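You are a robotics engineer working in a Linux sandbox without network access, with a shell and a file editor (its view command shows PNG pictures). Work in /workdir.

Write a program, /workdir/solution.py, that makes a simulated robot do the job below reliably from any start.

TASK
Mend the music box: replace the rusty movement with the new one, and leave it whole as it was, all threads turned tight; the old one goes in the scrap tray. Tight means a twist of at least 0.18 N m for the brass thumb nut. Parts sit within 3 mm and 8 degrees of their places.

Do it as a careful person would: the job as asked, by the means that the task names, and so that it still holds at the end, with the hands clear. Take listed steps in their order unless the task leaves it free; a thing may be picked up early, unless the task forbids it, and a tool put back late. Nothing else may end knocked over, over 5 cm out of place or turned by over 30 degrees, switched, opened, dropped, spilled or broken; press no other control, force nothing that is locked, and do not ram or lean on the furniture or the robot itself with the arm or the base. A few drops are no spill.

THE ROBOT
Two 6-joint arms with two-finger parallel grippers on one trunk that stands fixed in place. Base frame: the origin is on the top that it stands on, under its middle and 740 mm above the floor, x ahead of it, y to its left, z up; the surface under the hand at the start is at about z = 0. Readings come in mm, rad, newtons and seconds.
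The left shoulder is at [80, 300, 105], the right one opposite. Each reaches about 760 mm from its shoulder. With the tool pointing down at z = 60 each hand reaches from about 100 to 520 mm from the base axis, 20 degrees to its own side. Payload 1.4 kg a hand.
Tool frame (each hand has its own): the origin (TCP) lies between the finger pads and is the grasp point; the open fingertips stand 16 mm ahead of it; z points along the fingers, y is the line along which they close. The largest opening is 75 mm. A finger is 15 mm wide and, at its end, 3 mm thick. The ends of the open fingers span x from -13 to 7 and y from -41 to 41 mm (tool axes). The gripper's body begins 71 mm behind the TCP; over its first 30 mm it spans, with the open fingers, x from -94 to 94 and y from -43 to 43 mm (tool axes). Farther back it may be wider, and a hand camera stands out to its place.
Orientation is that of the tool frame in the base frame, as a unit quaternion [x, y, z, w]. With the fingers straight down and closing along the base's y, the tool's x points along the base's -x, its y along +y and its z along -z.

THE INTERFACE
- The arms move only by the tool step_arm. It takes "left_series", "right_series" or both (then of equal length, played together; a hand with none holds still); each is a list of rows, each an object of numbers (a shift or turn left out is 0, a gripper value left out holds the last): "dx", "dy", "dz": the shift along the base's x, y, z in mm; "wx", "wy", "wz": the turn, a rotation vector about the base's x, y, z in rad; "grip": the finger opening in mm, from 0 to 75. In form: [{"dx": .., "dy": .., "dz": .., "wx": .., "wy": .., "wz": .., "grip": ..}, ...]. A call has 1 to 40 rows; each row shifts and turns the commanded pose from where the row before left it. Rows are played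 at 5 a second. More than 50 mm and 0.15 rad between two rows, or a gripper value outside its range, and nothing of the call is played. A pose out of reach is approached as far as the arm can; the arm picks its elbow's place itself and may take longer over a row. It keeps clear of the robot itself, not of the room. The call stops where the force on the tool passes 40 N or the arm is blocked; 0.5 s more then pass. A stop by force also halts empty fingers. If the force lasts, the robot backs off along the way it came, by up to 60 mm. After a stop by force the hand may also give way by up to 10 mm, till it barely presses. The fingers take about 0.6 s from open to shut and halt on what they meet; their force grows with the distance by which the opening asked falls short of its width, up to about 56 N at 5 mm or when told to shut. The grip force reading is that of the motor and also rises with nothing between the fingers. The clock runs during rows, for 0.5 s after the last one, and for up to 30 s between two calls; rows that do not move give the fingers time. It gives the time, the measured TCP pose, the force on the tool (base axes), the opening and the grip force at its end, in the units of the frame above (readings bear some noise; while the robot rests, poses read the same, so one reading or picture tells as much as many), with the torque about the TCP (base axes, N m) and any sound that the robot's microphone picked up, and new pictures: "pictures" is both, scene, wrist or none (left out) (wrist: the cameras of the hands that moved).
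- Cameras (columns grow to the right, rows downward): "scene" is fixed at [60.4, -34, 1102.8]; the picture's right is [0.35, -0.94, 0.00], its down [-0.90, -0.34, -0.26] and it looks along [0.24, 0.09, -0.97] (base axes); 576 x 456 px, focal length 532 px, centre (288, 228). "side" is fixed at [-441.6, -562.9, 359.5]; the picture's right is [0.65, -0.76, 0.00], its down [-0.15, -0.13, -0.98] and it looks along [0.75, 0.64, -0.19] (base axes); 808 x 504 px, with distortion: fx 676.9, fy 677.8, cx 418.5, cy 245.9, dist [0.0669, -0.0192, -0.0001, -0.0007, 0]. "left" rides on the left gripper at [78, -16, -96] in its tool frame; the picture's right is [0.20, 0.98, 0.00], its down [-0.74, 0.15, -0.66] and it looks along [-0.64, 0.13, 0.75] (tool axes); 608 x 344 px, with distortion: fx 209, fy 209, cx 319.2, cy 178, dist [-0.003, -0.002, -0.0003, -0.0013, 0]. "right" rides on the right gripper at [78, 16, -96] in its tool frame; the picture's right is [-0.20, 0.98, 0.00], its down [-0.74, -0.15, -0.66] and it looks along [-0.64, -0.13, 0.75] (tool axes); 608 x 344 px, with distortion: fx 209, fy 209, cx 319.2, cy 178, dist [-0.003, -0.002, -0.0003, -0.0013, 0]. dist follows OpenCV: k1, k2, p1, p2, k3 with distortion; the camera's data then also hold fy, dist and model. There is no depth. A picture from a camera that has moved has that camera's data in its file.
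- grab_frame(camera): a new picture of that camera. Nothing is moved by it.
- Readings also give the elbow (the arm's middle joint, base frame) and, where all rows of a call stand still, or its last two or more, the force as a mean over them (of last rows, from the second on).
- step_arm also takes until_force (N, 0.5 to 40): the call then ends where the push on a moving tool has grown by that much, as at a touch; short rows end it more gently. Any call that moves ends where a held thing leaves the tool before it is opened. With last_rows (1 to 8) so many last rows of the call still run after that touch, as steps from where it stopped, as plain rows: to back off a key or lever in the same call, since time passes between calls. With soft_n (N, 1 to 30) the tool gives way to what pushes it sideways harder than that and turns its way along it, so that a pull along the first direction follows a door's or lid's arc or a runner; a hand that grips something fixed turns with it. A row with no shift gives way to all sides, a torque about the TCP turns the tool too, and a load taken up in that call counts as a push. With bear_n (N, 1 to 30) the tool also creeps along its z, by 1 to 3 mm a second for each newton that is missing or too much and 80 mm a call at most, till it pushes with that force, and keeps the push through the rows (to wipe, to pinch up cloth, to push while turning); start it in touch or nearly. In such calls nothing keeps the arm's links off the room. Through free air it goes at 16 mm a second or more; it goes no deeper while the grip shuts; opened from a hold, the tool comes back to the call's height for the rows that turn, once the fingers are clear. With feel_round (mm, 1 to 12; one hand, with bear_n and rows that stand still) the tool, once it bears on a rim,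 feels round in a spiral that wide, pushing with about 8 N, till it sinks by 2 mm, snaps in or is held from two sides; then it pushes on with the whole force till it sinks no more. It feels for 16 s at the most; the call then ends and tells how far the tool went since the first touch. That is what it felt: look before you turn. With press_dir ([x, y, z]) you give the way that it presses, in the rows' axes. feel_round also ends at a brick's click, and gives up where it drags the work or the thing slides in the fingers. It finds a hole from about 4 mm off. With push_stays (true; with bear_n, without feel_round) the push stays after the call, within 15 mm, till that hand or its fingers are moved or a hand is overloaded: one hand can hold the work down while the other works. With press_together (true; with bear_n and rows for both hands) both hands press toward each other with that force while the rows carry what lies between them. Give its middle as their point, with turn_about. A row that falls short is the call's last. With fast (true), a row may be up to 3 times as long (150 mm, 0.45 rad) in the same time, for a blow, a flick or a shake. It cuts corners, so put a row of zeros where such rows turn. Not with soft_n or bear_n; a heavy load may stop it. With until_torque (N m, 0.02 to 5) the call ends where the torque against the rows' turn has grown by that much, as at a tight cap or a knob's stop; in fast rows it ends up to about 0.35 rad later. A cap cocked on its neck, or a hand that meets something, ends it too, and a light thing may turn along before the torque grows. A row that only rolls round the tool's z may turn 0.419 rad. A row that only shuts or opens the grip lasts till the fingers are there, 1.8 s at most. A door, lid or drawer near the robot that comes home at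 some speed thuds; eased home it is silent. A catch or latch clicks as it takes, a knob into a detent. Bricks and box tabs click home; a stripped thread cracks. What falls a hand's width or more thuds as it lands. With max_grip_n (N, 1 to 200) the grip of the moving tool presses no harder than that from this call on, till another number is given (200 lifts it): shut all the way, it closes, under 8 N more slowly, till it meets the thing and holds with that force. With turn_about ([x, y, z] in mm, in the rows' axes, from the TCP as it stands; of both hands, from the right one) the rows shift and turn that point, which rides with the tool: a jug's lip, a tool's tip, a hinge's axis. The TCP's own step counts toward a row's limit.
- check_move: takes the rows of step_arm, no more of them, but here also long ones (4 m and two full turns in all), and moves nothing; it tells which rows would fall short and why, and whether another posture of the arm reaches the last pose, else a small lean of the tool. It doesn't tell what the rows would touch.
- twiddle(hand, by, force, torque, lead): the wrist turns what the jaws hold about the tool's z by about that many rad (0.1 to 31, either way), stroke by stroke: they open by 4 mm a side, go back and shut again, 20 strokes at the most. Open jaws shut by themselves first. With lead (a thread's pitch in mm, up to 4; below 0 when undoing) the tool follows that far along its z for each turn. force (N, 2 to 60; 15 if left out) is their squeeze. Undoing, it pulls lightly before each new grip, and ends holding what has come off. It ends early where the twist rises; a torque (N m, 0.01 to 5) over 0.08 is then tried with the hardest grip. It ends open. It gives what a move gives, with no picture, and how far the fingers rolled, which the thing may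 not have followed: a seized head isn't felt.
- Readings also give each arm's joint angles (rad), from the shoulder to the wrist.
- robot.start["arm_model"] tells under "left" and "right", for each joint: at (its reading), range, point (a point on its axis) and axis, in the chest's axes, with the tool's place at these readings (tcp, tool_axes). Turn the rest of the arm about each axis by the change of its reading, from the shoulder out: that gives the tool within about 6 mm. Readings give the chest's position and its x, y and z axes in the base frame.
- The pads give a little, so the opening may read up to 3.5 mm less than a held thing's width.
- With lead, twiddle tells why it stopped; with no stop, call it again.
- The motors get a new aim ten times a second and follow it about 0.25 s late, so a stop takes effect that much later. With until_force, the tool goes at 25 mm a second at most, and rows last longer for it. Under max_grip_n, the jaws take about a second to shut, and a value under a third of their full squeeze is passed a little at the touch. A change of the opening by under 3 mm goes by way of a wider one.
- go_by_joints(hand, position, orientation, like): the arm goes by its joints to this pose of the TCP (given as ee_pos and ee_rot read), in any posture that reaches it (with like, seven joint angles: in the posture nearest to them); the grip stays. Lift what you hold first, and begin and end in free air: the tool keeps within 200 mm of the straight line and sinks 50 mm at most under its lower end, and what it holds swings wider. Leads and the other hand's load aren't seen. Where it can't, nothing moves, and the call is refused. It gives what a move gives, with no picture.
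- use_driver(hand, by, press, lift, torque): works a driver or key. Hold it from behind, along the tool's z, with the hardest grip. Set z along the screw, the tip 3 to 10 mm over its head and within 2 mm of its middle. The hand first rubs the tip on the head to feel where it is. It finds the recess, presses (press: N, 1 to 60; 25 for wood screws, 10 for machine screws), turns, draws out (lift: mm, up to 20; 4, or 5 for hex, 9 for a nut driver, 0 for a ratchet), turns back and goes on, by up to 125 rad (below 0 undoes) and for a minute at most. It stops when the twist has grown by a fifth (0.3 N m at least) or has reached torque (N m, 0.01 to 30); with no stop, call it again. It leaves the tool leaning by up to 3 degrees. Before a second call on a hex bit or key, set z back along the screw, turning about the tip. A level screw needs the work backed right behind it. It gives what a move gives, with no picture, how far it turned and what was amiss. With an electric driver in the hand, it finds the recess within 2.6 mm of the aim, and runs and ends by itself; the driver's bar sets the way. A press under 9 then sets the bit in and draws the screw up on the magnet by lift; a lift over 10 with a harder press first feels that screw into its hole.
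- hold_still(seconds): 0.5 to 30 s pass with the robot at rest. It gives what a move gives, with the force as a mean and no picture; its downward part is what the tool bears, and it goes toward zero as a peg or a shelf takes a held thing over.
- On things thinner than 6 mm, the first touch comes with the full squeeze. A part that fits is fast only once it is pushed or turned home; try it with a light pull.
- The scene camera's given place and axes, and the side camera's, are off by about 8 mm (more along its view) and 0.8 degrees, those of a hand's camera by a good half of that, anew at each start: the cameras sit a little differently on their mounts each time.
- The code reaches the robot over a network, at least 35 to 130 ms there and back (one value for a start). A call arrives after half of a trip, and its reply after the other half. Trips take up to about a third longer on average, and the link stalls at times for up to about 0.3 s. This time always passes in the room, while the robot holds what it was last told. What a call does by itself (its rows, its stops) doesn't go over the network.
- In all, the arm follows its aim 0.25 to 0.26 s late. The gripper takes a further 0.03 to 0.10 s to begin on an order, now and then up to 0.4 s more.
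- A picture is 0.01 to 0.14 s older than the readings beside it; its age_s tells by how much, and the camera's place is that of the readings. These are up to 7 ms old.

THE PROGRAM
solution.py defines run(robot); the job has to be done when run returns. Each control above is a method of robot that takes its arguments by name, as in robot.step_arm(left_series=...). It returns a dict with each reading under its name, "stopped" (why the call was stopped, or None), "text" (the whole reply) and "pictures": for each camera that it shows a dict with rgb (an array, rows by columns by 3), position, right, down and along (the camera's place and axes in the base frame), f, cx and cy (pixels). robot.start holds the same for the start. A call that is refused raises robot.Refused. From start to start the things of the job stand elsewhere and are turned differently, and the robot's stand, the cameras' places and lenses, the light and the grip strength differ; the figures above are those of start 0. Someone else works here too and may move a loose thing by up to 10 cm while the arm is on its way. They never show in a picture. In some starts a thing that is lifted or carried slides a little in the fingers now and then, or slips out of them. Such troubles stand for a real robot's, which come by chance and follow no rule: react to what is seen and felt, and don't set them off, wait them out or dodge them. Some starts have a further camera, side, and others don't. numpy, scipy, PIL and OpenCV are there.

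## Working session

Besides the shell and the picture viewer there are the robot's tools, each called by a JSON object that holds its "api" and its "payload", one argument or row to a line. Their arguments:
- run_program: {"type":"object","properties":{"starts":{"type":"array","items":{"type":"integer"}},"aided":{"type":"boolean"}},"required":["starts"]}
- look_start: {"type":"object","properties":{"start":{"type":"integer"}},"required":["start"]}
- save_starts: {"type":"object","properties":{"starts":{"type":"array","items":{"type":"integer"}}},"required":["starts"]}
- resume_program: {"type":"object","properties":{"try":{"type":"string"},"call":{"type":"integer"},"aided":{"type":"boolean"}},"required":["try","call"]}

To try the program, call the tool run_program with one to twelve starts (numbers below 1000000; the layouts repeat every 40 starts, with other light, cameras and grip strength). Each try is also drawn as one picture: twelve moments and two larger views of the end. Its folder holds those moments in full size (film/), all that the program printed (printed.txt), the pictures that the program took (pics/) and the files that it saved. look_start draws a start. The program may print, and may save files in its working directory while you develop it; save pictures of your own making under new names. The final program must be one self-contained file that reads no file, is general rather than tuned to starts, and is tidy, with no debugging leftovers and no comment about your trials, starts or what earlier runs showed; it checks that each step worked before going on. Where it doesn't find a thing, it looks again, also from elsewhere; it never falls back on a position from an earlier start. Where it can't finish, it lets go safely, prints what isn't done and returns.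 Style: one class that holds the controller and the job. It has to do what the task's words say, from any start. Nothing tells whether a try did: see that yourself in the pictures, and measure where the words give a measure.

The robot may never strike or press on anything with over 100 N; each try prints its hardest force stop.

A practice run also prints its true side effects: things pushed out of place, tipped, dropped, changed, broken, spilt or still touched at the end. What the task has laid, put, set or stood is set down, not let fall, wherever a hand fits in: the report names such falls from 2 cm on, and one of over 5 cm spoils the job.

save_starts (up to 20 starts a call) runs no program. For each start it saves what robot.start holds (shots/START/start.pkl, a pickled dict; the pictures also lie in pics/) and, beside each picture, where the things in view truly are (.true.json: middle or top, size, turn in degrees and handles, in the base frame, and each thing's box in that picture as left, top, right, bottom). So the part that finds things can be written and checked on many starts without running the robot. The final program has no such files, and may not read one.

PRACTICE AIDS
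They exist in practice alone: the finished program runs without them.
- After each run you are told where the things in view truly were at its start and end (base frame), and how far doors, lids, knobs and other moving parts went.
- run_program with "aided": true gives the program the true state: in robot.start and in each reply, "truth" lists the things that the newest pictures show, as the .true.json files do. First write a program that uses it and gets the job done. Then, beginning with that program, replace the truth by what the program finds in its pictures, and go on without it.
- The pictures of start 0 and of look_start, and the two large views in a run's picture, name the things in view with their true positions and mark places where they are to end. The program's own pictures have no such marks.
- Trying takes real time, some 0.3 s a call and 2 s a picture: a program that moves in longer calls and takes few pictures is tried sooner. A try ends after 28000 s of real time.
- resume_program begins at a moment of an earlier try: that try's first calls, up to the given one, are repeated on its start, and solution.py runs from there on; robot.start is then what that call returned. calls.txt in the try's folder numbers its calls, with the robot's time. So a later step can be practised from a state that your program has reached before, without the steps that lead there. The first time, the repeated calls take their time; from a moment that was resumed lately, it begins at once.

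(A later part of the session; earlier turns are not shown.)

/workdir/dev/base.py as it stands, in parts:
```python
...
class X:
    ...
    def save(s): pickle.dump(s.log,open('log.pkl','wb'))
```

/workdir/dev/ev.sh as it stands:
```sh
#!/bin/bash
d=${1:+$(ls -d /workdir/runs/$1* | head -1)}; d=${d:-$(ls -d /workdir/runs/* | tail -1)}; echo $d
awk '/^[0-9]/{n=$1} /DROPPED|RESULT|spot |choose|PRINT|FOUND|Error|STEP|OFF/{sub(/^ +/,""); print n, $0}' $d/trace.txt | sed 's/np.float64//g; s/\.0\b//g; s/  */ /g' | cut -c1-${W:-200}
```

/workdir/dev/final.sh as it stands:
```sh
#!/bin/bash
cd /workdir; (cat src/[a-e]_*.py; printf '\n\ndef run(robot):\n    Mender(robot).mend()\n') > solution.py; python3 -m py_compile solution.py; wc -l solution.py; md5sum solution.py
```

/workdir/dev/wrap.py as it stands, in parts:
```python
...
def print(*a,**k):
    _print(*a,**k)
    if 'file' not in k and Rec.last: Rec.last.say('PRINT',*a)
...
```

{"api": "resume_program", "payload": {
  "try": "041_start2005",
  "call": 178,
  "aided": true
}}

```text
start 2005: the program ran to its end; ended at 662 s after 54 calls; force stops 0; side effects: none; picture: runs/043_start2005/film.png
truly, at the start (base frame, mm): new movement middle [347.0, 32.0, 37.0], turned -32.0 degrees; pale wooden cover middle [240.0, 30.0, 58.0], turned -90.0 degrees; silver ring dish middle [240.0, 30.0, 70.0], turned -90.0 degrees; pink ring cone middle [240.0, 30.0, 103.0], turned -90.0 degrees; brass thumb nut middle [240.0, 97.0, 69.0], turned -90.0 degrees; brass thumb nut middle [240.0, -37.0, 69.0], turned -90.0 degrees; music scrap top [313.0, -183.0, 4.0], turned -96.0 degrees; scrap tray middle [313.0, -183.0, 11.0], turned -96.0 degrees; blue parts mat middle [190.0, -180.0, 3.0], turned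 -90.0 degrees; leaflet middle [512.0, 32.0, 133.0], turned -85.0 degrees; music box case middle [240.0, 30.0, 44.0], turned -90.0 degrees
truly, at the end (base frame, mm): new movement middle [348.0, 34.0, 37.0], turned -35.0 degrees; pale wooden cover middle [240.0, 29.0, 58.0], turned -90.0 degrees; silver ring dish middle [312.0, 275.0, 6.0], turned 157.0 degrees; pink ring cone middle [287.0, 200.0, 28.0], turned 135.0 degrees; brass thumb nut middle [336.0, 349.0, 7.0], turned -33.0 degrees; brass thumb nut middle [303.0, -301.0, 7.0], turned 132.0 degrees; rusty movement middle [240.0, 17.0, 59.0], turned -90.0 degrees; music scrap top [313.0, -183.0, 4.0], turned -96.0 degrees; scrap tray middle [313.0, -183.0, 11.0], turned -96.0 degrees; blue parts mat middle [190.0, -180.0, 3.0], turned -90.0 degrees; music box case middle [241.0, 29.0, 44.0], turned -90.0 degrees; leaflet middle [512.0, 32.0, 133.0], turned -85.0 degrees
```

```bash
cd /workdir; W=230 dev/ev.sh; d=$(ls -d runs/* | tail -1); grep -a "resumed\|DONE\|FAILED" $d/trace.txt
```

```text
/workdir/runs/043_start2005
185 spot right right nut True top 0.52,0.38/51 0.48,0.41/69 cpu 38 [ 349. -223. 22.] -34 tilt 61 truth [([336, 349, 7], -33, 0), ([312, 18, 10], 125, 29)]
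185 FOUND right nut on None
185 choose right nut right yaw -0.31 lean 0.86
187 spot right right nut True top 0.40,0.14/70 0.43,0.10/68 cpu 41 [ 352. -225. 18.] -57 tilt 68 truth [([336, 349, 7], -33, 0), ([312, 18, 10], 125, 29)]
194 spot right right nut True top 0.65,0.34/84 0.45,0.54/25 cpu 138 [305. 9. 22.] -83 tilt 84 truth [([336, 349, 7], -33, 0), ([312, 18, 10], 125, 29)]
194 FOUND right nut on None
194 choose right nut right yaw -0.14 lean 1.42
196 spot right right nut True top 0.52,0.61/25 0.53,0.50/33 cpu 141 [315. 22. -2.] -67 tilt 25 truth [([336, 349, 7], -33, 0), ([312, 18, 10], 125, 29)]
200 PRINT drawn out right nut True
207 spot right right nut True top 0.50,0.50/13 0.48,0.49/180 cpu 232 [317. 16. -4.] -56 tilt 13 truth [([336, 349, 7], -33, 0), ([315, 13, 7], 132, 0)]
207 FOUND right nut on None
209 spot right right nut True top 0.75,0.46/8 0.68,0.40/0 cpu 236 [318. 13. -6.] -41 tilt 8 truth [([336, 349, 7], -33, 0), ([315, 13, 7], 132, 0)]
211 PRINT drawn out right nut True
218 spot right right nut True top 0.82,0.62/0 0.82,0.62/0 cpu 321 [345. -28. 0.] -43 tilt 0 truth [([336, 349, 7], -33, 0), ([342, -33, 7], 131, 0)]
218 FOUND right nut on None
218 choose right nut right yaw -1.01 lean 0.00
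220 spot right right nut True top 0.84,0.50/0 0.84,0.48/0 cpu 322 [346. -29. 0.] -45 tilt 0 truth [([336, 349, 7], -33, 0), ([342, -33, 7], 131, 0)]
226 free spot [ 310. -300. 0.03] -0.79
    resumed [ 322.46 -201.53  112.91] [245.82 -32.07 109.14] stopped in row 8 (right hand): the held thing left the tool; the commanded pose is now the measured one
    DONE 661.5
```

```bash
cd /workdir; cp -r src dev/old/src_044; dev/final.sh; cp solution.py dev/old/final_044.py; grep -c "truth\|pickle\|open(" solution.py; awk '{ if (length($0)>135) print FILENAME": "FNR": "length($0) }' solution.py; python3 -m pyflakes solution.py 2>/dev/null | head; ls runs | grep -c "start30[0-9][0-9]"
```

```text
1746 solution.py
e0862972710bebe961eae9cb72211f9d  solution.py
0
solution.py: 920: 138
solution.py: 1202: 139
solution.py: 1334: 143
0
```

{"api": "run_program", "payload": {
  "starts": [3017,3019,3028,3030,3038,3007,3014,3005,3020,3021,3023,3025]
}}

```text
start 3017: the program ran to its end; ended at 1002 s after 515 calls; force stops 0; side effects: none; picture: runs/044_start3017/film.png
truly, at the start (base frame, mm): new movement middle [124.0, 188.0, 37.0], turned 168.0 degrees; pale wooden cover middle [240.0, 130.0, 58.0], turned -90.0 degrees; silver ring dish middle [240.0, 130.0, 70.0], turned -90.0 degrees; pink ring cone middle [240.0, 130.0, 103.0], turned -90.0 degrees; brass thumb nut middle [240.0, 197.0, 69.0], turned -90.0 degrees; brass thumb nut middle [240.0, 63.0, 69.0], turned -90.0 degrees; music scrap top [348.0, -138.0, 4.0], turned -83.0 degrees; leaflet middle [445.0, 220.0, 133.0], turned -74.0 degrees; scrap tray middle [348.0, -138.0, 11.0], turned -83.0 degrees; music box case middle [240.0, 130.0, 44.0], turned -90.0 degrees; blue parts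 mat middle [190.0, -80.0, 3.0], turned -90.0 degrees; white stock tub middle [568.0, -694.0, 35.0], turned -90.0 degrees
truly, at the end (base frame, mm): new movement middle [240.0, 117.0, 59.0], turned -90.0 degrees; pale wooden cover middle [240.0, 130.0, 58.0], turned -91.0 degrees; silver ring dish middle [240.0, 130.0, 69.0], turned -89.0 degrees; pink ring cone middle [240.0, 130.0, 103.0], turned -90.0 degrees; brass thumb nut middle [241.0, 197.0, 69.0], turned -72.0 degrees; brass thumb nut middle [239.0, 63.0, 69.0], turned 19.0 degrees; rusty movement middle [347.0, -138.0, 41.0], turned -85.0 degrees; music scrap top [348.0, -138.0, 4.0], turned -83.0 degrees; leaflet middle [445.0, 220.0, 133.0], turned -74.0 degrees; music box case middle [240.0, 130.0, 44.0], turned -91.0 degrees; scrap tray middle [348.0, -138.0, 11.0], turned -83.0 degrees; white stock tub middle [568.0, -694.0, 35.0], turned -90.0 degrees; blue parts mat middle [190.0, -80.0, 3.0], turned -90.0 degrees
The music box is mended.

start 3019: the program ran to its end; ended at 998 s after 488 calls; force stops 0; side effects: none; picture: runs/044_start3019/film.png
truly, at the start (base frame, mm): new movement middle [286.0, 95.0, 37.0], turned -68.0 degrees; pale wooden cover middle [190.0, 80.0, 58.0], turned -90.0 degrees; silver ring dish middle [190.0, 80.0, 70.0], turned -90.0 degrees; pink ring cone middle [190.0, 80.0, 103.0], turned -90.0 degrees; brass thumb nut middle [190.0, 147.0, 69.0], turned -90.0 degrees; brass thumb nut middle [190.0, 13.0, 69.0], turned -90.0 degrees; music scrap top [276.0, -148.0, 4.0], turned -85.0 degrees; leaflet middle [459.0, 171.0, 133.0], turned -87.0 degrees; scrap tray middle [276.0, -148.0, 11.0], turned -85.0 degrees; music box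 case middle [190.0, 80.0, 44.0], turned -90.0 degrees; blue parts mat middle [140.0, -130.0, 3.0], turned -90.0 degrees
truly, at the end (base frame, mm): new movement middle [190.0, 67.0, 59.0], turned -90.0 degrees; pale wooden cover middle [189.0, 79.0, 58.0], turned -90.0 degrees; silver ring dish middle [190.0, 79.0, 69.0], turned -88.0 degrees; pink ring cone middle [190.0, 79.0, 103.0], turned -90.0 degrees; brass thumb nut middle [191.0, 147.0, 69.0], turned -163.0 degrees; brass thumb nut middle [189.0, 13.0, 69.0], turned -59.0 degrees; rusty movement middle [275.0, -149.0, 41.0], turned -175.0 degrees; music scrap top [276.0, -148.0, 4.0], turned -85.0 degrees; scrap tray middle [276.0, -148.0, 11.0], turned -85.0 degrees; leaflet middle [459.0, 171.0, 133.0], turned -87.0 degrees; blue parts mat middle [140.0, -130.0, 3.0], turned -90.0 degrees; music box case middle [190.0, 80.0, 44.0], turned -91.0 degrees; white stock tub middle [518.0, -744.0, 35.0], turned -90.0 degrees
The music box is mended.

start 3028: the program ran to its end; ended at 1085 s after 523 calls; force stops 0; side effects: none; picture: runs/044_start3028/film.png
truly, at the start (base frame, mm): new movement middle [323.0, -237.0, 37.0], turned 62.0 degrees; pale wooden cover middle [340.0, 80.0, 58.0], turned -90.0 degrees; silver ring dish middle [340.0, 80.0, 70.0], turned -90.0 degrees; pink ring cone middle [340.0, 80.0, 103.0], turned -90.0 degrees; brass thumb nut middle [340.0, 147.0, 69.0], turned -90.0 degrees; brass thumb nut middle [340.0, 13.0, 69.0], turned -90.0 degrees; music scrap top [425.0, -145.0, 4.0], turned -90.0 degrees; scrap tray middle [425.0, -145.0, 11.0], turned -90.0 degrees; blue parts mat middle [290.0, -130.0, 3.0], turned -90.0 degrees; music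 box case middle [340.0, 80.0, 44.0], turned -90.0 degrees; leaflet middle [601.0, -29.0, 133.0], turned -91.0 degrees
truly, at the end (base frame, mm): new movement middle [340.0, 67.0, 59.0], turned -91.0 degrees; pale wooden cover middle [341.0, 80.0, 58.0], turned -91.0 degrees; silver ring dish middle [341.0, 81.0, 70.0], turned -93.0 degrees; pink ring cone middle [341.0, 80.0, 103.0], turned -94.0 degrees; brass thumb nut middle [341.0, 147.0, 69.0], turned -59.0 degrees; brass thumb nut middle [339.0, 13.0, 69.0], turned -118.0 degrees; rusty movement middle [425.0, -147.0, 41.0], turned -90.0 degrees; music scrap top [425.0, -145.0, 4.0], turned -90.0 degrees; blue parts mat middle [290.0, -130.0, 3.0], turned -90.0 degrees; scrap tray middle [425.0, -145.0, 11.0], turned -90.0 degrees
Trying again: a move ended early: stopped in row 8 (left hand): the held thing left the tool; the commanded pose is now the measured one
The music box is mended.

start 3030: the program ran to its end; ended at 975 s after 497 calls; force stops 0; side effects: none; picture: runs/044_start3030/film.png
truly, at the start (base frame, mm): new movement middle [128.0, -221.0, 37.0], turned 179.0 degrees; pale wooden cover middle [290.0, -20.0, 58.0], turned -90.0 degrees; silver ring dish middle [290.0, -20.0, 70.0], turned -90.0 degrees; pink ring cone middle [290.0, -20.0, 103.0], turned -90.0 degrees; brass thumb nut middle [290.0, 47.0, 69.0], turned -90.0 degrees; brass thumb nut middle [290.0, -87.0, 69.0], turned -90.0 degrees; music scrap top [368.0, -222.0, 4.0], turned -84.0 degrees; scrap tray middle [368.0, -222.0, 11.0], turned -84.0 degrees; blue parts mat middle [240.0, -230.0, 3.0], turned -90.0 degrees; music box case middle [290.0, -20.0, 44.0], turned -90.0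 degrees; leaflet middle [560.0, -14.0, 133.0], turned -91.0 degrees
truly, at the end (base frame, mm): new movement middle [290.0, -33.0, 59.0], turned -91.0 degrees; pale wooden cover middle [290.0, -21.0, 58.0], turned -90.0 degrees; silver ring dish middle [290.0, -19.0, 69.0], turned -92.0 degrees; pink ring cone middle [290.0, -19.0, 103.0], turned -92.0 degrees; brass thumb nut middle [291.0, 47.0, 69.0], turned -83.0 degrees; brass thumb nut middle [289.0, -87.0, 69.0], turned -50.0 degrees; rusty movement middle [367.0, -223.0, 41.0], turned -84.0 degrees; music scrap top [368.0, -222.0, 4.0], turned -84.0 degrees; blue parts mat middle [240.0, -230.0, 3.0], turned -90.0 degrees; scrap tray middle [368.0, -222.0, 11.0], turned -84.0 degrees
The music box is mended.

start 3038: the program ran to its end; ended at 963 s after 468 calls; force stops 0; side effects: none; picture: runs/044_start3038/film.png
truly, at the start (base frame, mm): new movement middle [116.0, 144.0, 37.0], turned 163.0 degrees; pale wooden cover middle [240.0, 180.0, 58.0], turned -90.0 degrees; silver ring dish middle [240.0, 180.0, 70.0], turned -90.0 degrees; pink ring cone middle [240.0, 180.0, 103.0], turned -90.0 degrees; brass thumb nut middle [240.0, 247.0, 69.0], turned -90.0 degrees; brass thumb nut middle [240.0, 113.0, 69.0], turned -90.0 degrees; music scrap top [360.0, -58.0, 4.0], turned -105.0 degrees; leaflet middle [437.0, 264.0, 133.0], turned -79.0 degrees; music box case middle [240.0, 180.0, 44.0], turned -90.0 degrees; scrap tray middle [360.0, -58.0, 11.0], turned -105.0 degrees; blue parts mat middle [190.0, -30.0, 3.0], turned -90.0 degrees; white stock tub middle [568.0, -644.0, 35.0], turned -90.0 degrees
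truly, at the end (base frame, mm): new movement middle [240.0, 168.0, 59.0], turned -91.0 degrees; pale wooden cover middle [240.0, 180.0, 58.0], turned -91.0 degrees; silver ring dish middle [240.0, 181.0, 70.0], turned -89.0 degrees; pink ring cone middle [240.0, 180.0, 103.0], turned -90.0 degrees; brass thumb nut middle [241.0, 247.0, 69.0], turned -70.0 degrees; brass thumb nut middle [239.0, 113.0, 69.0], turned -51.0 degrees; rusty movement middle [361.0, -56.0, 41.0], turned -16.0 degrees; music scrap top [360.0, -58.0, 4.0], turned -105.0 degrees; leaflet middle [437.0, 264.0, 133.0], turned -79.0 degrees; music box case middle [240.0, 180.0, 44.0], turned -91.0 degrees; white stock tub middle [568.0, -644.0, 35.0], turned -90.0 degrees; pink stock tub middle [562.0, -712.0, 35.0], turned -90.0 degrees
The music box is mended.

start 3007: the program ran to its end; ended at 1049 s after 490 calls; force stops 0; side effects: none; picture: runs/044_start3007/film.png
truly, at the start (base frame, mm): new movement middle [159.0, -77.0, 37.0], turned 174.0 degrees; pale wooden cover middle [340.0, 30.0, 58.0], turned -90.0 degrees; silver ring dish middle [340.0, 30.0, 70.0], turned -90.0 degrees; pink ring cone middle [340.0, 30.0, 103.0], turned -90.0 degrees; brass thumb nut middle [340.0, 97.0, 69.0], turned -90.0 degrees; brass thumb nut middle [340.0, -37.0, 69.0], turned -90.0 degrees; music scrap top [425.0, -172.0, 4.0], turned -85.0 degrees; scrap tray middle [425.0, -172.0, 11.0], turned -85.0 degrees; blue parts mat middle [290.0, -180.0, 3.0], turned -90.0 degrees; music box case middle [340.0, 30.0, 44.0], turned -90.0 degrees; leaflet middle [619.0, 41.0, 133.0], turned -89.0 degrees
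truly, at the end (base frame, mm): new movement middle [340.0, 17.0, 59.0], turned -90.0 degrees; pale wooden cover middle [339.0, 29.0, 58.0], turned -90.0 degrees; silver ring dish middle [340.0, 30.0, 70.0], turned -92.0 degrees; pink ring cone middle [340.0, 30.0, 103.0], turned -92.0 degrees; brass thumb nut middle [341.0, 97.0, 69.0], turned -72.0 degrees; brass thumb nut middle [339.0, -37.0, 69.0], turned -84.0 degrees; rusty movement middle [424.0, -174.0, 41.0], turned -85.0 degrees; music scrap top [425.0, -172.0, 4.0], turned -85.0 degrees; blue parts mat middle [290.0, -180.0, 3.0], turned -90.0 degrees; scrap tray middle [425.0, -172.0, 11.0], turned -85.0 degrees
The music box is mended.

start 3014: the program ran to its end; ended at 1042 s after 521 calls; force stops 0; side effects: none; picture: runs/044_start3014/film.png
truly, at the start (base frame, mm): new movement middle [119.0, -180.0, 42.0], turned -16.0 degrees; pale wooden cover middle [240.0, 80.0, 58.0], turned -90.0 degrees; silver ring dish middle [240.0, 80.0, 70.0], turned -90.0 degrees; pink ring cone middle [240.0, 80.0, 103.0], turned -90.0 degrees; brass thumb nut middle [240.0, 147.0, 69.0], turned -90.0 degrees; brass thumb nut middle [240.0, 13.0, 69.0], turned -90.0 degrees; music scrap top [392.0, -166.0, 4.0], turned -99.0 degrees; leaflet middle [480.0, 168.0, 133.0], turned -105.0 degrees; scrap tray middle [392.0, -166.0, 11.0], turned -99.0 degrees; music box case middle [240.0, 80.0, 44.0], turned -90.0 degrees; blue parts mat middle [144.0, -148.0, 2.0], turned -63.0 degrees
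truly, at the end (base frame, mm): new movement middle [240.0, 66.0, 59.0], turned -91.0 degrees; pale wooden cover middle [240.0, 79.0, 58.0], turned -90.0 degrees; silver ring dish middle [240.0, 79.0, 70.0], turned -90.0 degrees; pink ring cone middle [240.0, 79.0, 103.0], turned -90.0 degrees; brass thumb nut middle [241.0, 147.0, 69.0], turned -102.0 degrees; brass thumb nut middle [239.0, 13.0, 69.0], turned -33.0 degrees; rusty movement middle [391.0, -167.0, 41.0], turned -99.0 degrees; music scrap top [392.0, -166.0, 4.0], turned -99.0 degrees; blue parts mat middle [144.0, -148.0, 3.0], turned -63.0 degrees; leaflet middle [480.0, 168.0, 133.0], turned -105.0 degrees; scrap tray middle [392.0, -166.0, 11.0], turned -99.0 degrees; music box case middle [240.0, 80.0, 44.0], turned -91.0 degrees
The music box is mended.

start 3005: the program ran to its end; ended at 1139 s after 517 calls; force stops 0; side effects: none; picture: runs/044_start3005/film.png
truly, at the start (base frame, mm): new movement middle [347.0, 32.0, 37.0], turned -32.0 degrees; pale wooden cover middle [240.0, 30.0, 58.0], turned -90.0 degrees; silver ring dish middle [240.0, 30.0, 70.0], turned -90.0 degrees; pink ring cone middle [240.0, 30.0, 103.0], turned -90.0 degrees; brass thumb nut middle [240.0, 97.0, 69.0], turned -90.0 degrees; brass thumb nut middle [240.0, -37.0, 69.0], turned -90.0 degrees; music scrap top [313.0, -183.0, 4.0], turned -96.0 degrees; scrap tray middle [313.0, -183.0, 11.0], turned -96.0 degrees; blue parts mat middle [190.0, -180.0, 3.0], turned -90.0 degrees; leaflet middle [512.0, 32.0, 133.0], turned -85.0 degrees; music box case middle [240.0, 30.0, 44.0], turned -90.0 degrees
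truly, at the end (base frame, mm): pale wooden cover middle [239.0, 30.0, 58.0], turned -90.0 degrees; silver ring dish middle [239.0, 30.0, 69.0], turned -91.0 degrees; pink ring cone middle [239.0, 30.0, 103.0], turned -90.0 degrees; brass thumb nut middle [241.0, 97.0, 69.0], turned -58.0 degrees; brass thumb nut middle [239.0, -37.0, 69.0], turned -64.0 degrees; rusty movement middle [314.0, -184.0, 41.0], turned -97.0 degrees; music scrap top [313.0, -183.0, 4.0], turned -96.0 degrees; blue parts mat middle [190.0, -180.0, 3.0], turned -90.0 degrees; scrap tray middle [313.0, -183.0, 11.0], turned -96.0 degrees
The music box is mended.

start 3020: the program ran to its end; ended at 1121 s after 540 calls; force stops 0; side effects: none; picture: runs/044_start3020/film.png
truly, at the start (base frame, mm): new movement middle [126.0, 38.0, 37.0], turned 83.0 degrees; pale wooden cover middle [240.0, 80.0, 58.0], turned -90.0 degrees; silver ring dish middle [240.0, 80.0, 70.0], turned -90.0 degrees; pink ring cone middle [240.0, 80.0, 103.0], turned -90.0 degrees; brass thumb nut middle [240.0, 147.0, 69.0], turned -90.0 degrees; brass thumb nut middle [240.0, 13.0, 69.0], turned -90.0 degrees; music scrap top [423.0, -120.0, 4.0], turned -91.0 degrees; leaflet middle [469.0, 205.0, 133.0], turned -80.0 degrees; scrap tray middle [423.0, -120.0, 11.0], turned -91.0 degrees; music box case middle [240.0, 80.0, 44.0], turned -90.0 degrees; blue parts mat middle [190.0, -130.0, 3.0], turned -90.0 degrees
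truly, at the end (base frame, mm): new movement middle [240.0, 67.0, 59.0], turned -91.0 degrees; pale wooden cover middle [240.0, 80.0, 58.0], turned -91.0 degrees; silver ring dish middle [240.0, 80.0, 69.0], turned -90.0 degrees; pink ring cone middle [241.0, 80.0, 103.0], turned -92.0 degrees; brass thumb nut middle [241.0, 147.0, 69.0], turned -76.0 degrees; brass thumb nut middle [239.0, 13.0, 69.0], turned -64.0 degrees; rusty movement middle [422.0, -119.0, 41.0], turned -91.0 degrees; music scrap top [423.0, -120.0, 4.0], turned -91.0 degrees; leaflet middle [469.0, 205.0, 133.0], turned -80.0 degrees; blue parts mat middle [190.0, -130.0, 3.0], turned -90.0 degrees; music box case middle [240.0, 80.0, 44.0], turned -91.0 degrees; scrap tray middle [423.0, -120.0, 11.0], turned -91.0 degrees
Trying again: the cover doesn't sit in its place
The music box is mended.

start 3021: the program ran to its end; ended at 1261 s after 530 calls; force stops 0; side effects: none; picture: runs/044_start3021/film.png
truly, at the start (base frame, mm): new movement middle [165.0, 30.0, 37.0], turned 77.0 degrees; pale wooden cover middle [290.0, 130.0, 58.0], turned -90.0 degrees; silver ring dish middle [290.0, 130.0, 70.0], turned -90.0 degrees; pink ring cone middle [290.0, 130.0, 103.0], turned -90.0 degrees; brass thumb nut middle [290.0, 197.0, 69.0], turned -90.0 degrees; brass thumb nut middle [290.0, 63.0, 69.0], turned -90.0 degrees; music scrap top [378.0, -84.0, 4.0], turned -68.0 degrees; leaflet middle [522.0, 227.0, 133.0], turned -90.0 degrees; music box case middle [290.0, 130.0, 44.0], turned -90.0 degrees; scrap tray middle [378.0, -84.0, 11.0], turned -68.0 degrees; blue parts mat middle [240.0, -80.0, 3.0], turned -90.0 degrees
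truly, at the end (base frame, mm): new movement middle [290.0, 116.0, 59.0], turned -90.0 degrees; pale wooden cover middle [290.0, 129.0, 58.0], turned -91.0 degrees; silver ring dish middle [290.0, 129.0, 69.0], turned -92.0 degrees; pink ring cone middle [289.0, 129.0, 103.0], turned -91.0 degrees; brass thumb nut middle [291.0, 197.0, 69.0], turned -72.0 degrees; brass thumb nut middle [289.0, 63.0, 69.0], turned -86.0 degrees; rusty movement middle [373.0, -84.0, 41.0], turned -67.0 degrees; music scrap top [378.0, -85.0, 4.0], turned -68.0 degrees; music box case middle [290.0, 130.0, 44.0], turned -91.0 degrees; leaflet middle [522.0, 227.0, 133.0], turned -90.0 degrees; blue parts mat middle [240.0, -80.0, 3.0], turned -90.0 degrees
Trying again: a move ended early: stopped in row 22 (left hand): the held thing left the tool; the commanded pose is now the measured one
The music box is mended.

start 3023: the program ran to its end; ended at 1055 s after 508 calls; force stops 0; side effects: none; picture: runs/044_start3023/film.png
truly, at the start (base frame, mm): new movement middle [181.0, -188.0, 37.0], turned -5.0 degrees; pale wooden cover middle [340.0, -20.0, 58.0], turned -90.0 degrees; silver ring dish middle [340.0, -20.0, 70.0], turned -90.0 degrees; pink ring cone middle [340.0, -20.0, 103.0], turned -90.0 degrees; brass thumb nut middle [340.0, 47.0, 69.0], turned -90.0 degrees; brass thumb nut middle [340.0, -87.0, 69.0], turned -90.0 degrees; music scrap top [411.0, -278.0, 4.0], turned -86.0 degrees; scrap tray middle [411.0, -278.0, 11.0], turned -86.0 degrees; blue parts mat middle [290.0, -230.0, 3.0], turned -90.0 degrees; music box case middle [340.0, -20.0, 44.0], turned -90.0 degrees; leaflet middle [609.0, -75.0, 133.0], turned -94.0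 degrees
truly, at the end (base frame, mm): new movement middle [340.0, -33.0, 59.0], turned -91.0 degrees; pale wooden cover middle [339.0, -21.0, 58.0], turned -91.0 degrees; silver ring dish middle [341.0, -19.0, 70.0], turned -90.0 degrees; pink ring cone middle [340.0, -20.0, 103.0], turned -89.0 degrees; brass thumb nut middle [341.0, 47.0, 69.0], turned -59.0 degrees; brass thumb nut middle [339.0, -87.0, 69.0], turned -26.0 degrees; rusty movement middle [412.0, -280.0, 41.0], turned -87.0 degrees; music scrap top [411.0, -278.0, 4.0], turned -86.0 degrees; blue parts mat middle [290.0, -230.0, 3.0], turned -90.0 degrees; scrap tray middle [411.0, -278.0, 11.0], turned -86.0 degrees
The music box is mended.

start 3025: the program ran to its end; ended at 984 s after 486 calls; force stops 0; side effects: none; picture: runs/044_start3025/film.png
truly, at the start (base frame, mm): new movement middle [116.0, 141.0, 37.0], turned 50.0 degrees; pale wooden cover middle [240.0, 130.0, 58.0], turned -90.0 degrees; silver ring dish middle [240.0, 130.0, 70.0], turned -90.0 degrees; pink ring cone middle [240.0, 130.0, 103.0], turned -90.0 degrees; brass thumb nut middle [240.0, 197.0, 69.0], turned -90.0 degrees; brass thumb nut middle [240.0, 63.0, 69.0], turned -90.0 degrees; music scrap top [373.0, -127.0, 4.0], turned -107.0 degrees; leaflet middle [472.0, 242.0, 133.0], turned -105.0 degrees; music box case middle [240.0, 130.0, 44.0], turned -90.0 degrees; scrap tray middle [373.0, -127.0, 11.0], turned -107.0 degrees; blue parts mat middle [190.0, -80.0, 3.0], turned -90.0 degrees; white stock tub middle [568.0, -694.0, 35.0], turned -90.0 degrees
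truly, at the end (base frame, mm): new movement middle [240.0, 116.0, 59.0], turned -90.0 degrees; pale wooden cover middle [240.0, 130.0, 58.0], turned -91.0 degrees; silver ring dish middle [240.0, 129.0, 69.0], turned -90.0 degrees; pink ring cone middle [239.0, 129.0, 103.0], turned -90.0 degrees; brass thumb nut middle [241.0, 197.0, 69.0], turned -74.0 degrees; brass thumb nut middle [239.0, 63.0, 69.0], turned -148.0 degrees; rusty movement middle [373.0, -127.0, 41.0], turned -108.0 degrees; music scrap top [373.0, -127.0, 4.0], turned -107.0 degrees; leaflet middle [472.0, 242.0, 133.0], turned -105.0 degrees; music box case middle [240.0, 130.0, 44.0], turned -91.0 degrees; scrap tray middle [373.0, -127.0, 11.0], turned -107.0 degrees; white stock tub middle [568.0, -694.0, 35.0], turned -90.0 degrees; blue parts mat middle [190.0, -80.0, 3.0], turned -90.0 degrees
The music box is mended.
```

View /workdir/runs/044_start3005/film.png

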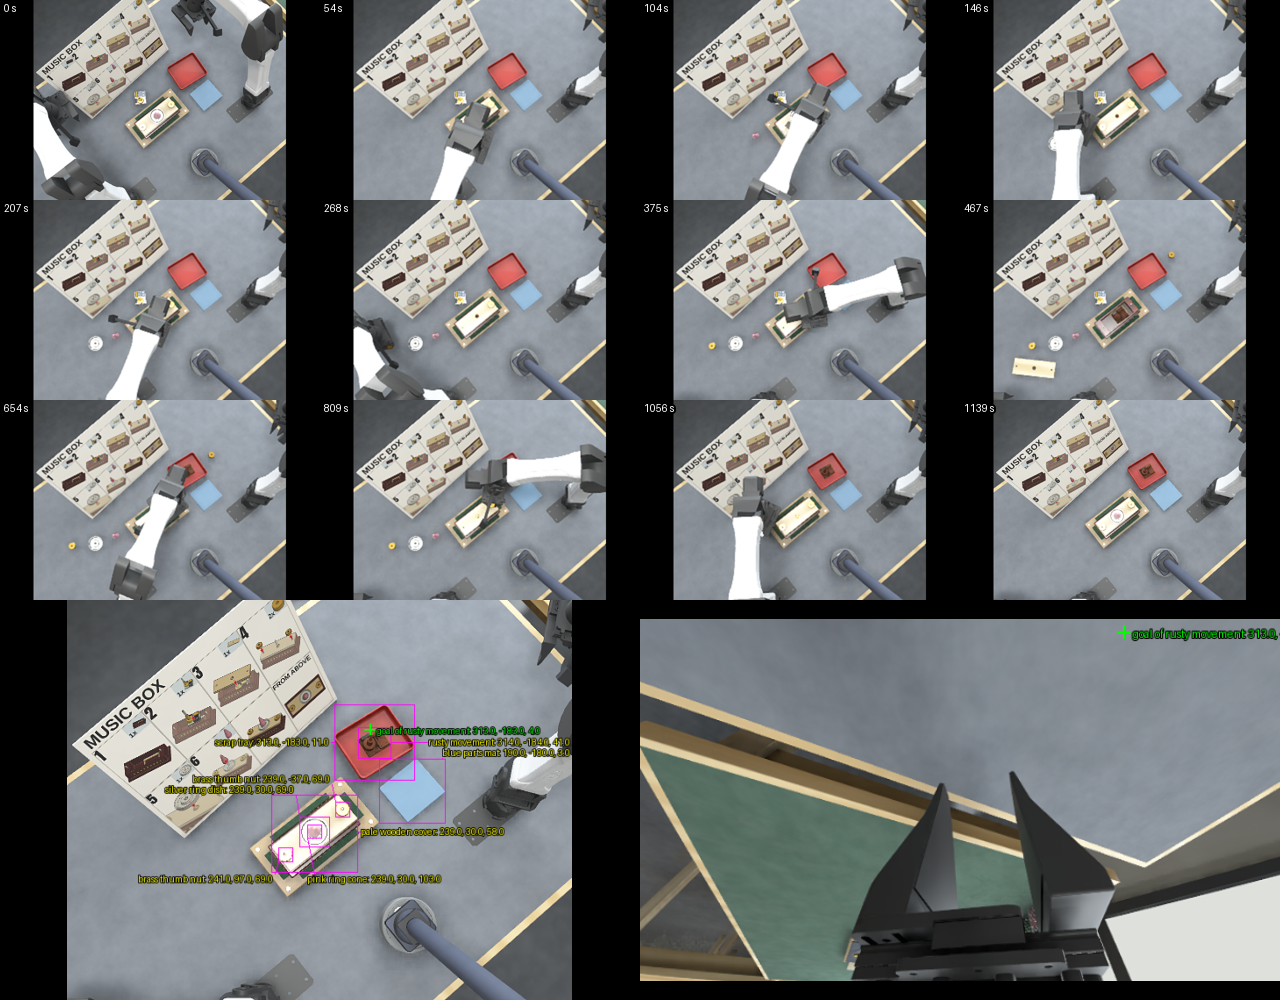

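```bash
cd /workdir; python3 - <<'E'
from PIL import Image, ImageDraw
import glob
ds=sorted(glob.glob('runs/044_*'))+['runs/041_start2036']
im=Image.new('RGB',(400*5,300*3))
for i,d in enumerate(ds):
    fs=[f for f in sorted(glob.glob(d+'/pics/*.png')) if f.endswith(('left.png','right.png'))]
    fs=sorted(fs,key=lambda f:int(f.split('/')[-1].split('_')[0]))
    p=Image.open(fs[-1]).convert('RGB').crop((200,0,440,180)).resize((400,300),Image.LANCZOS)
    ImageDraw.Draw(p).text((4,4),d[-4:],fill=(255,255,0))
    im.paste(p,((i%5)*400,(i//5)*300))
im.save('/tmp/ends.png')
E
```

```text
(no output)
```

View /tmp/ends.png

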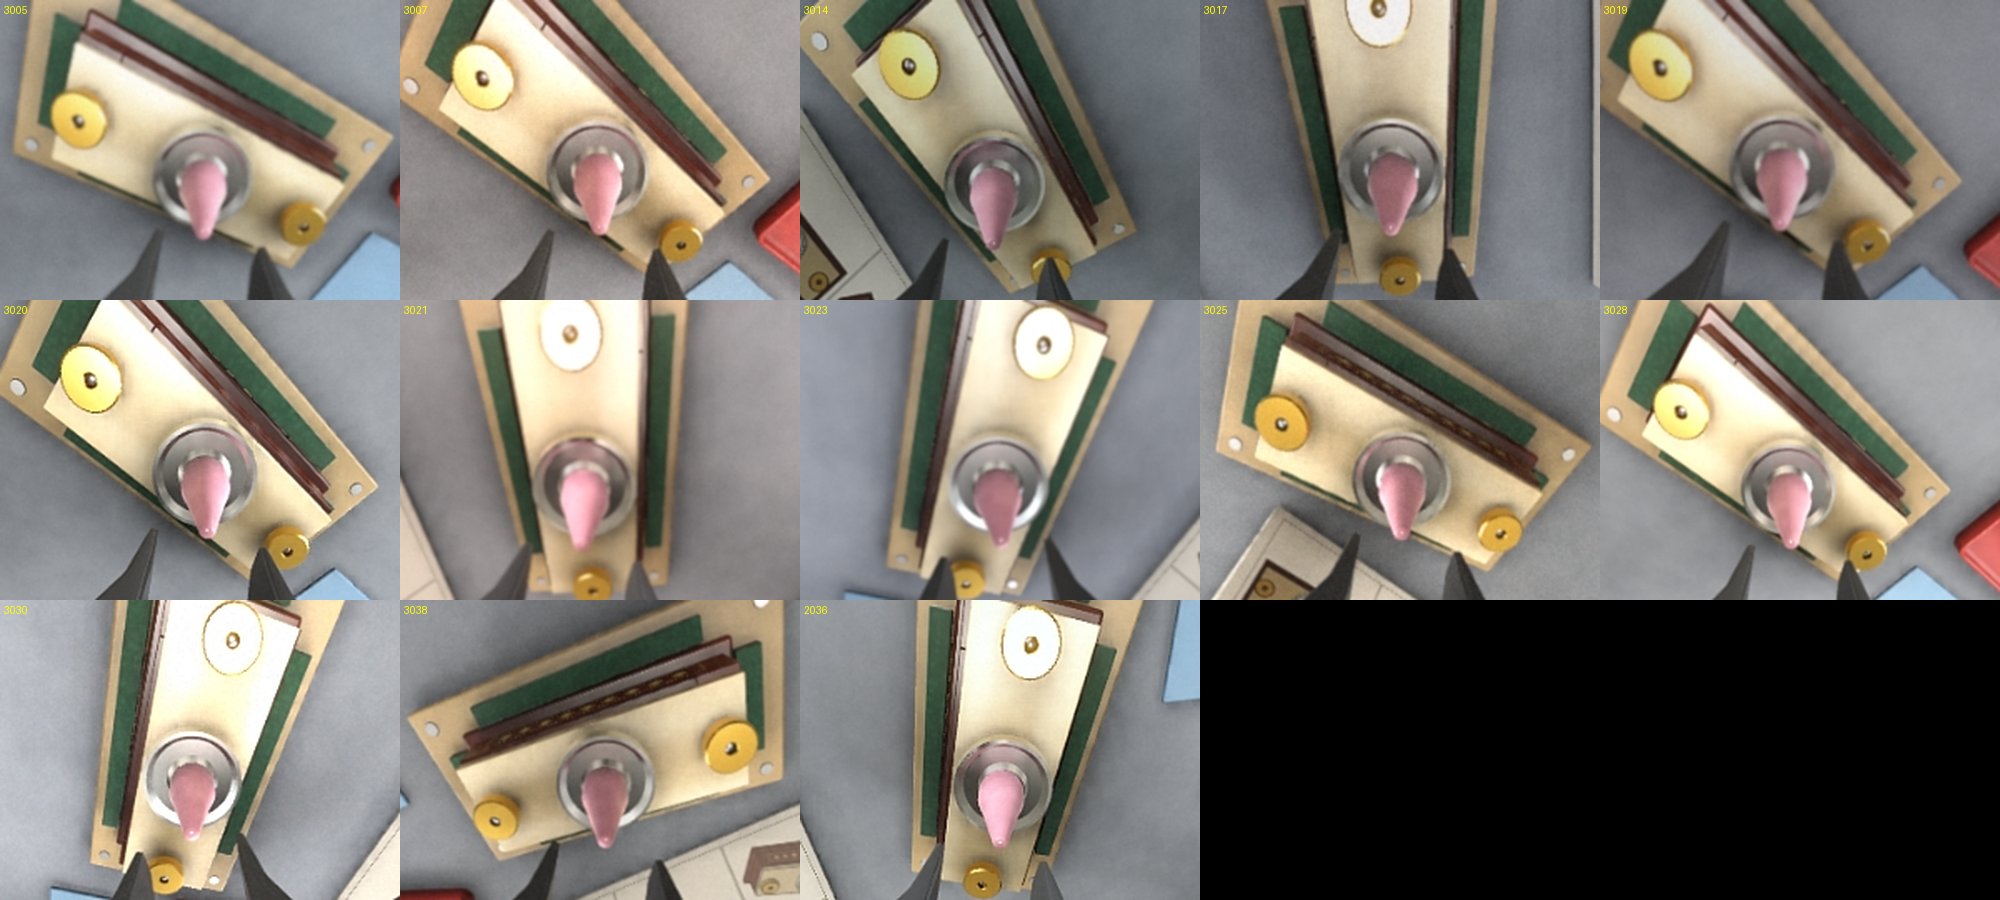

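```bash
cd /workdir; python3 - <<'E'
import glob,re
for d in sorted(glob.glob('runs/0[2-4]*/trace.txt')):
    L=open(d,errors='replace').read().split('\n'); pend=None
    for i,l in enumerate(L):
        if 'DROPPED' in l or ('left the tool' in l and l[:1].isdigit()): pend=l.strip()[:60] if 'DROPPED' in l else 'natural'
        if pend and ' spot ' in l:
            nm=' '.join(l.split()[2:4])
            if 'dish' in nm or 'rusty' in nm: print(d[5:19],pend,nm,l.split('truth ')[-1])
            pend=None
E
for r in 044_start3028 044_start3021 041_start2036 041_start2003 037_start1027 037_start1039 037_start1015; do echo $r; python3 - <<E
import re
L=[l.split() for l in open('/workdir/runs/$r/calls.txt')]
t=[float(l[1]) for l in L]
print([(i+1,t[i],round(t[i]-t[i-1])) for i in range(1,len(t)) if t[i]-t[i-1]>14])
E
done
```

```text
024_start45/tr natural dish True [([307.0, 273.0, 6.0], 159.0, 0)]
024_start46/tr natural dish True [([276.0, 317.0, 6.0], -94.0, 0)]
033_start50/tr DROPPED dish (0, 0, 10) dish True [([240.0, 30.0, 69.0], -87.0, 1)]
033_start50/tr DROPPED dish (0, 8, 10) dish True [([231.0, 59.0, 68.0], -94.0, 0)]
033_start50/tr DROPPED dish (20, 10, 15) dish True [([330.0, 55.0, 6.0], -137.0, 0)]
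035_start50/tr DROPPED dish (-35, 20, 15) dish True [([137.0, 50.0, 6.0], -37.0, 180)]
035_start50/tr DROPPED dish (-20, -15, 25) dish True [([142.0, 17.0, 6.0], -117.0, 0)]
036_start21/tr natural dish True [([362.0, 342.0, 6.0], -70.0, 0)]
036_start31/tr natural dish True [([288.0, 316.0, 6.0], -65.0, 0)]
040_start50/tr DROPPED rusty movement (0, 0, 3) rusty movement [([239.0, 17.0, 59.0], -90.0, 0)]
040_start50/tr DROPPED rusty movement (8, 8, 12) rusty movement [([242.0, 35.0, 64.0], -97.0, 4)]
040_start50/tr DROPPED rusty movement (-25, 20, 20) rusty movement [([240.0, 65.0, 63.0], -97.0, 9)]
044_start3028
[(4, 43.0, 25), (46, 146.5, 23), (236, 532.0, 16)]
044_start3021
[(4, 47.6, 31), (206, 463.9, 14), (250, 577.7, 33), (261, 636.3, 33), (272, 695.8, 33), (283, 756.1, 33), (294, 817.2, 33)]
041_start2036
[(4, 39.6, 27), (49, 154.8, 36), (253, 590.3, 19)]
041_start2003
[(4, 46.7, 31), (185, 431.4, 33), (234, 538.6, 20), (286, 650.1, 18)]
037_start1027
[(229, 520.0, 37)]
037_start1039
[(340, 692.2, 30), (474, 997.1, 37)]
037_start1015
[(224, 493.1, 16), (269, 604.1, 26), (310, 702.3, 33), (323, 760.3, 34)]
```

```bash
cd /workdir; sed -n 236,320p runs/044_start3021/calls.txt | awk '{printf "%s:%s:%s  ", $1,$2,substr($4,1,4)} END{print ""}'; python3 - <<'E'
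from PIL import Image, ImageDraw
import glob
d='runs/044_start3021'
fs=sorted(glob.glob(d+'/pics/*.png'),key=lambda f:int(f.split('/')[-1].split('_')[0]))
grabs=[l.split()[0] for l in open(d+'/calls.txt') if 'grab' in l]
fs=fs[len(fs)-len(grabs):]
sel=[(int(n),f) for n,f in zip(grabs,fs) if 236<=int(n)<=304]
print([(n,f.split('/')[-1]) for n,f in sel])
sel=sel[:12]+sel[-8:]
W,H=486,275
im=Image.new('RGB',(W*4,H*5))
for i,(n,f) in enumerate(sel):
    p=Image.open(f).convert('RGB').resize((W,H)); ImageDraw.Draw(p).text((4,4),str(n),fill=(255,255,0)); im.paste(p,((i%4)*W,(i//4)*H))
im.save('/tmp/m3021.png')
E
```

```text
236:520.2:step  237:521.7:step  238:523.1:step  239:524.3:step  240:525.9:step  241:526.0:grab  242:531.2:step  243:533.0:step  244:537.7:step  245:537.8:grab  246:540.6:step  247:540.7:grab  248:544.4:step  249:544.5:grab  250:577.7:step  251:577.8:grab  252:581.6:step  253:587.3:step  254:588.7:step  255:595.1:step  256:595.2:grab  257:599.0:step  258:599.1:grab  259:603.4:step  260:603.5:grab  261:636.3:step  262:636.4:grab  263:640.9:step  264:645.7:step  265:647.1:step  266:653.8:step  267:653.9:grab  268:658.2:step  269:658.3:grab  270:662.6:step  271:662.8:grab  272:695.8:step  273:695.9:grab  274:700.8:step  275:706.0:step  276:707.5:step  277:714.1:step  278:714.2:grab  279:718.5:step  280:718.6:grab  281:723.0:step  282:723.1:grab  283:756.1:step  284:756.2:grab  285:761.0:step  286:768.0:step  287:769.4:step  288:776.5:step  289:776.6:grab  290:780.1:step  291:780.2:grab  292:783.9:step  293:784.0:grab  294:817.2:step  295:817.3:grab  296:822.2:step  297:822.3:grab  298:824.7:step  299:826.2:step  300:827.6:step  301:828.8:step  302:830.4:step  303:830.5:grab  304:834.1:step  305:834.2:grab  306:835.7:step  307:835.8:grab  308:838.1:step  309:840.1:step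  310:842.1:step  311:842.2:grab  312:844.5:step  313:846.8:step  314:848.2:step  315:848.3:grab  316:850.6:step  317:852.6:step  318:854.6:step  319:854.7:grab  320:857.0:step  
[(241, '278_left.png'), (245, '282_left.png'), (247, '284_left.png'), (249, '287_left.png'), (251, '290_left.png'), (256, '295_left.png'), (258, '297_left.png'), (260, '299_left.png'), (262, '302_left.png'), (267, '307_left.png'), (269, '309_left.png'), (271, '311_left.png'), (273, '314_left.png'), (278, '319_left.png'), (280, '321_left.png'), (282, '323_left.png'), (284, '326_left.png'), (289, '331_left.png'), (291, '333_left.png'), (293, '335_left.png'), (295, '338_left.png'), (297, '340_left.png'), (303, '346_left.png')]
```

View /tmp/m3021.png

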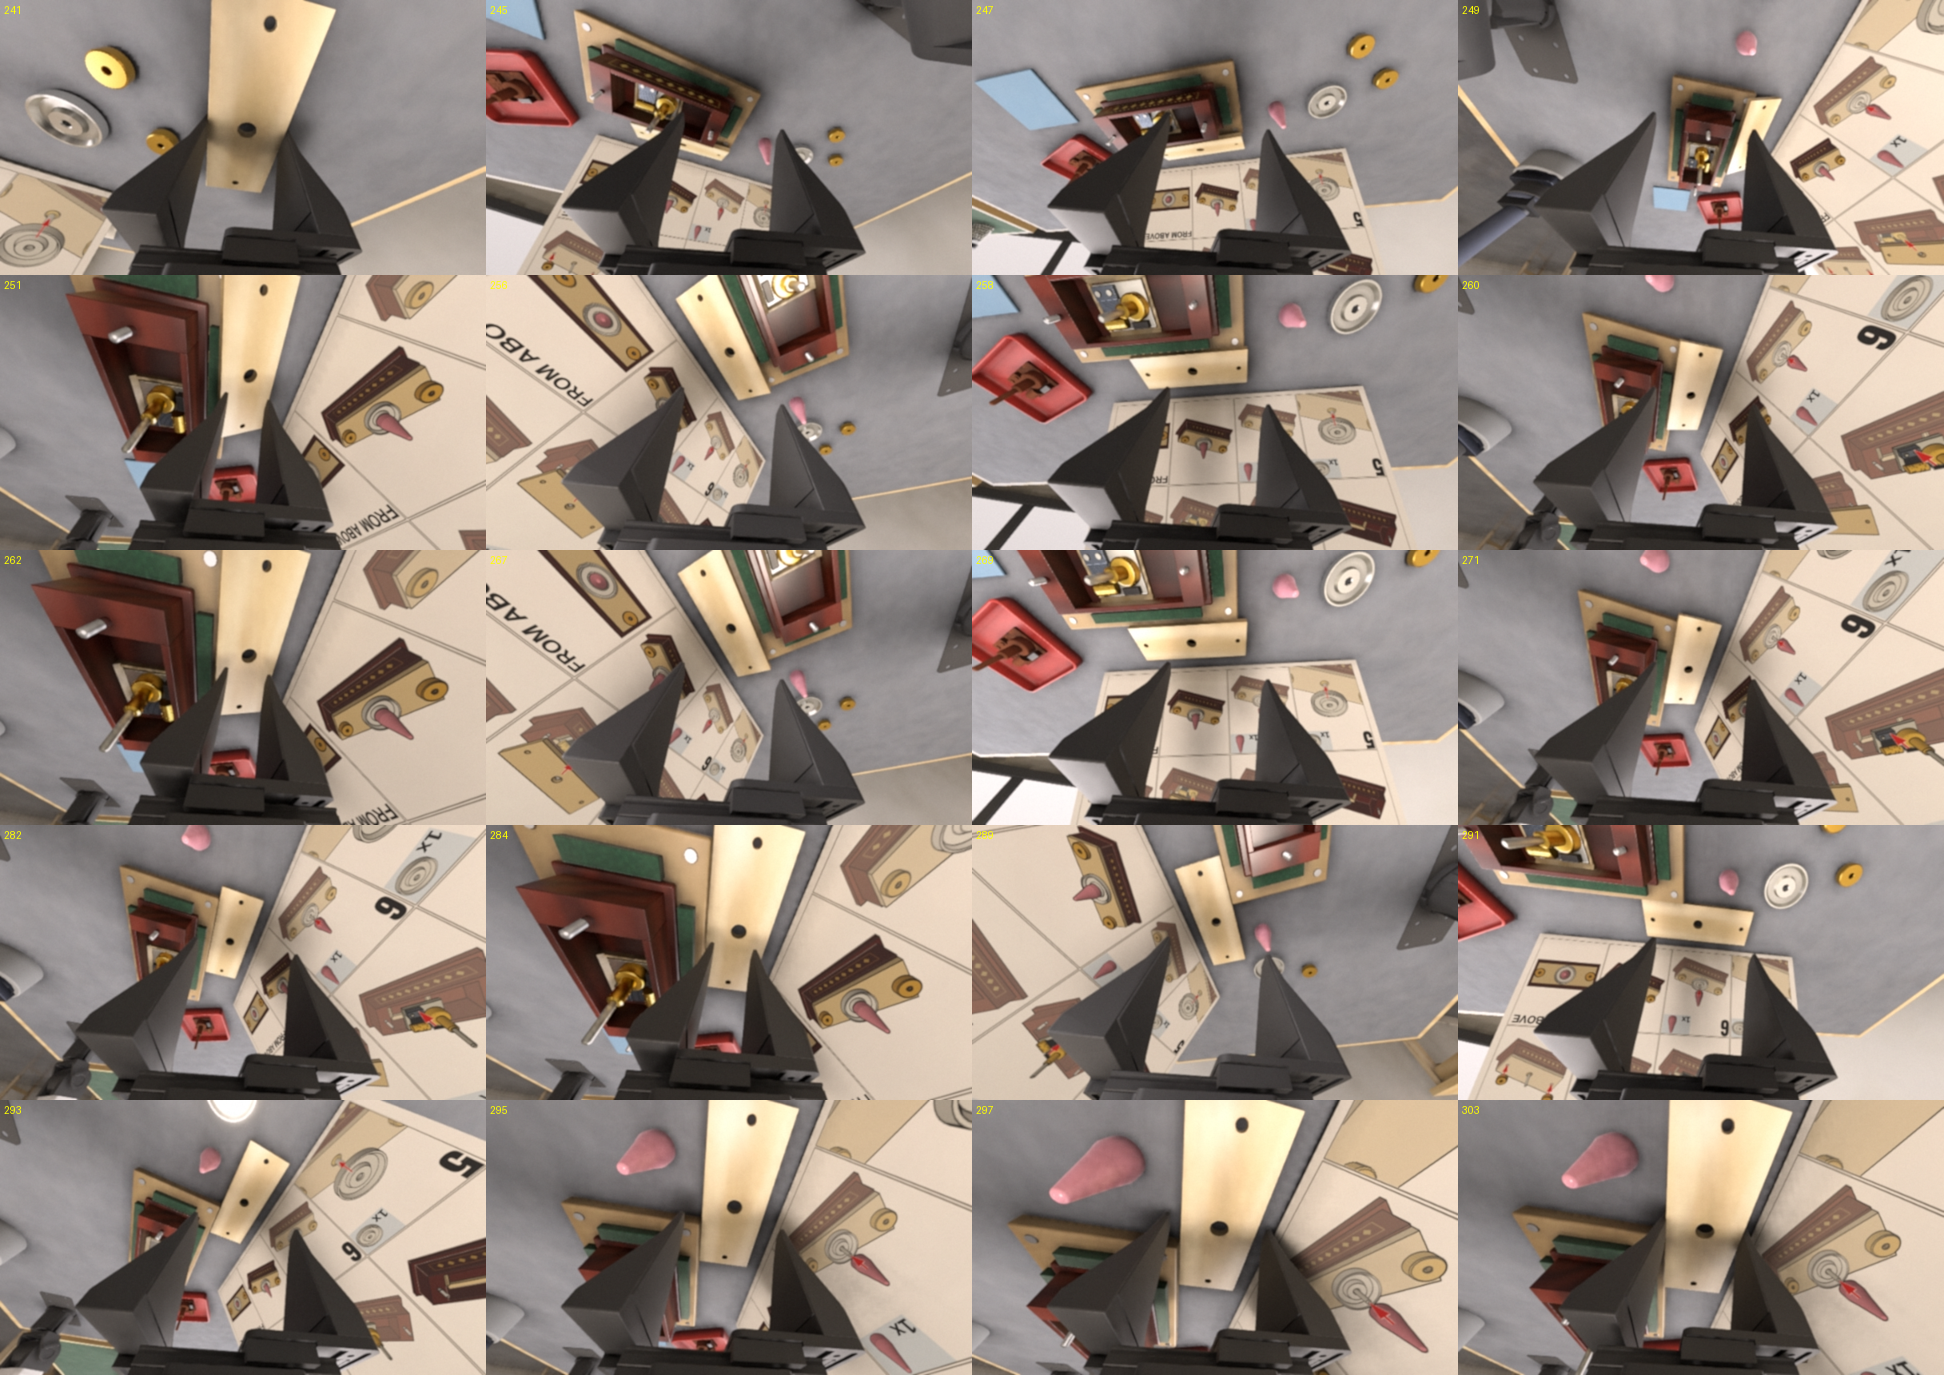

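```bash
cd /workdir; md5sum solution.py dev/old/final_044.py
```

```text
e0862972710bebe961eae9cb72211f9d  solution.py
e0862972710bebe961eae9cb72211f9d  dev/old/final_044.py
```

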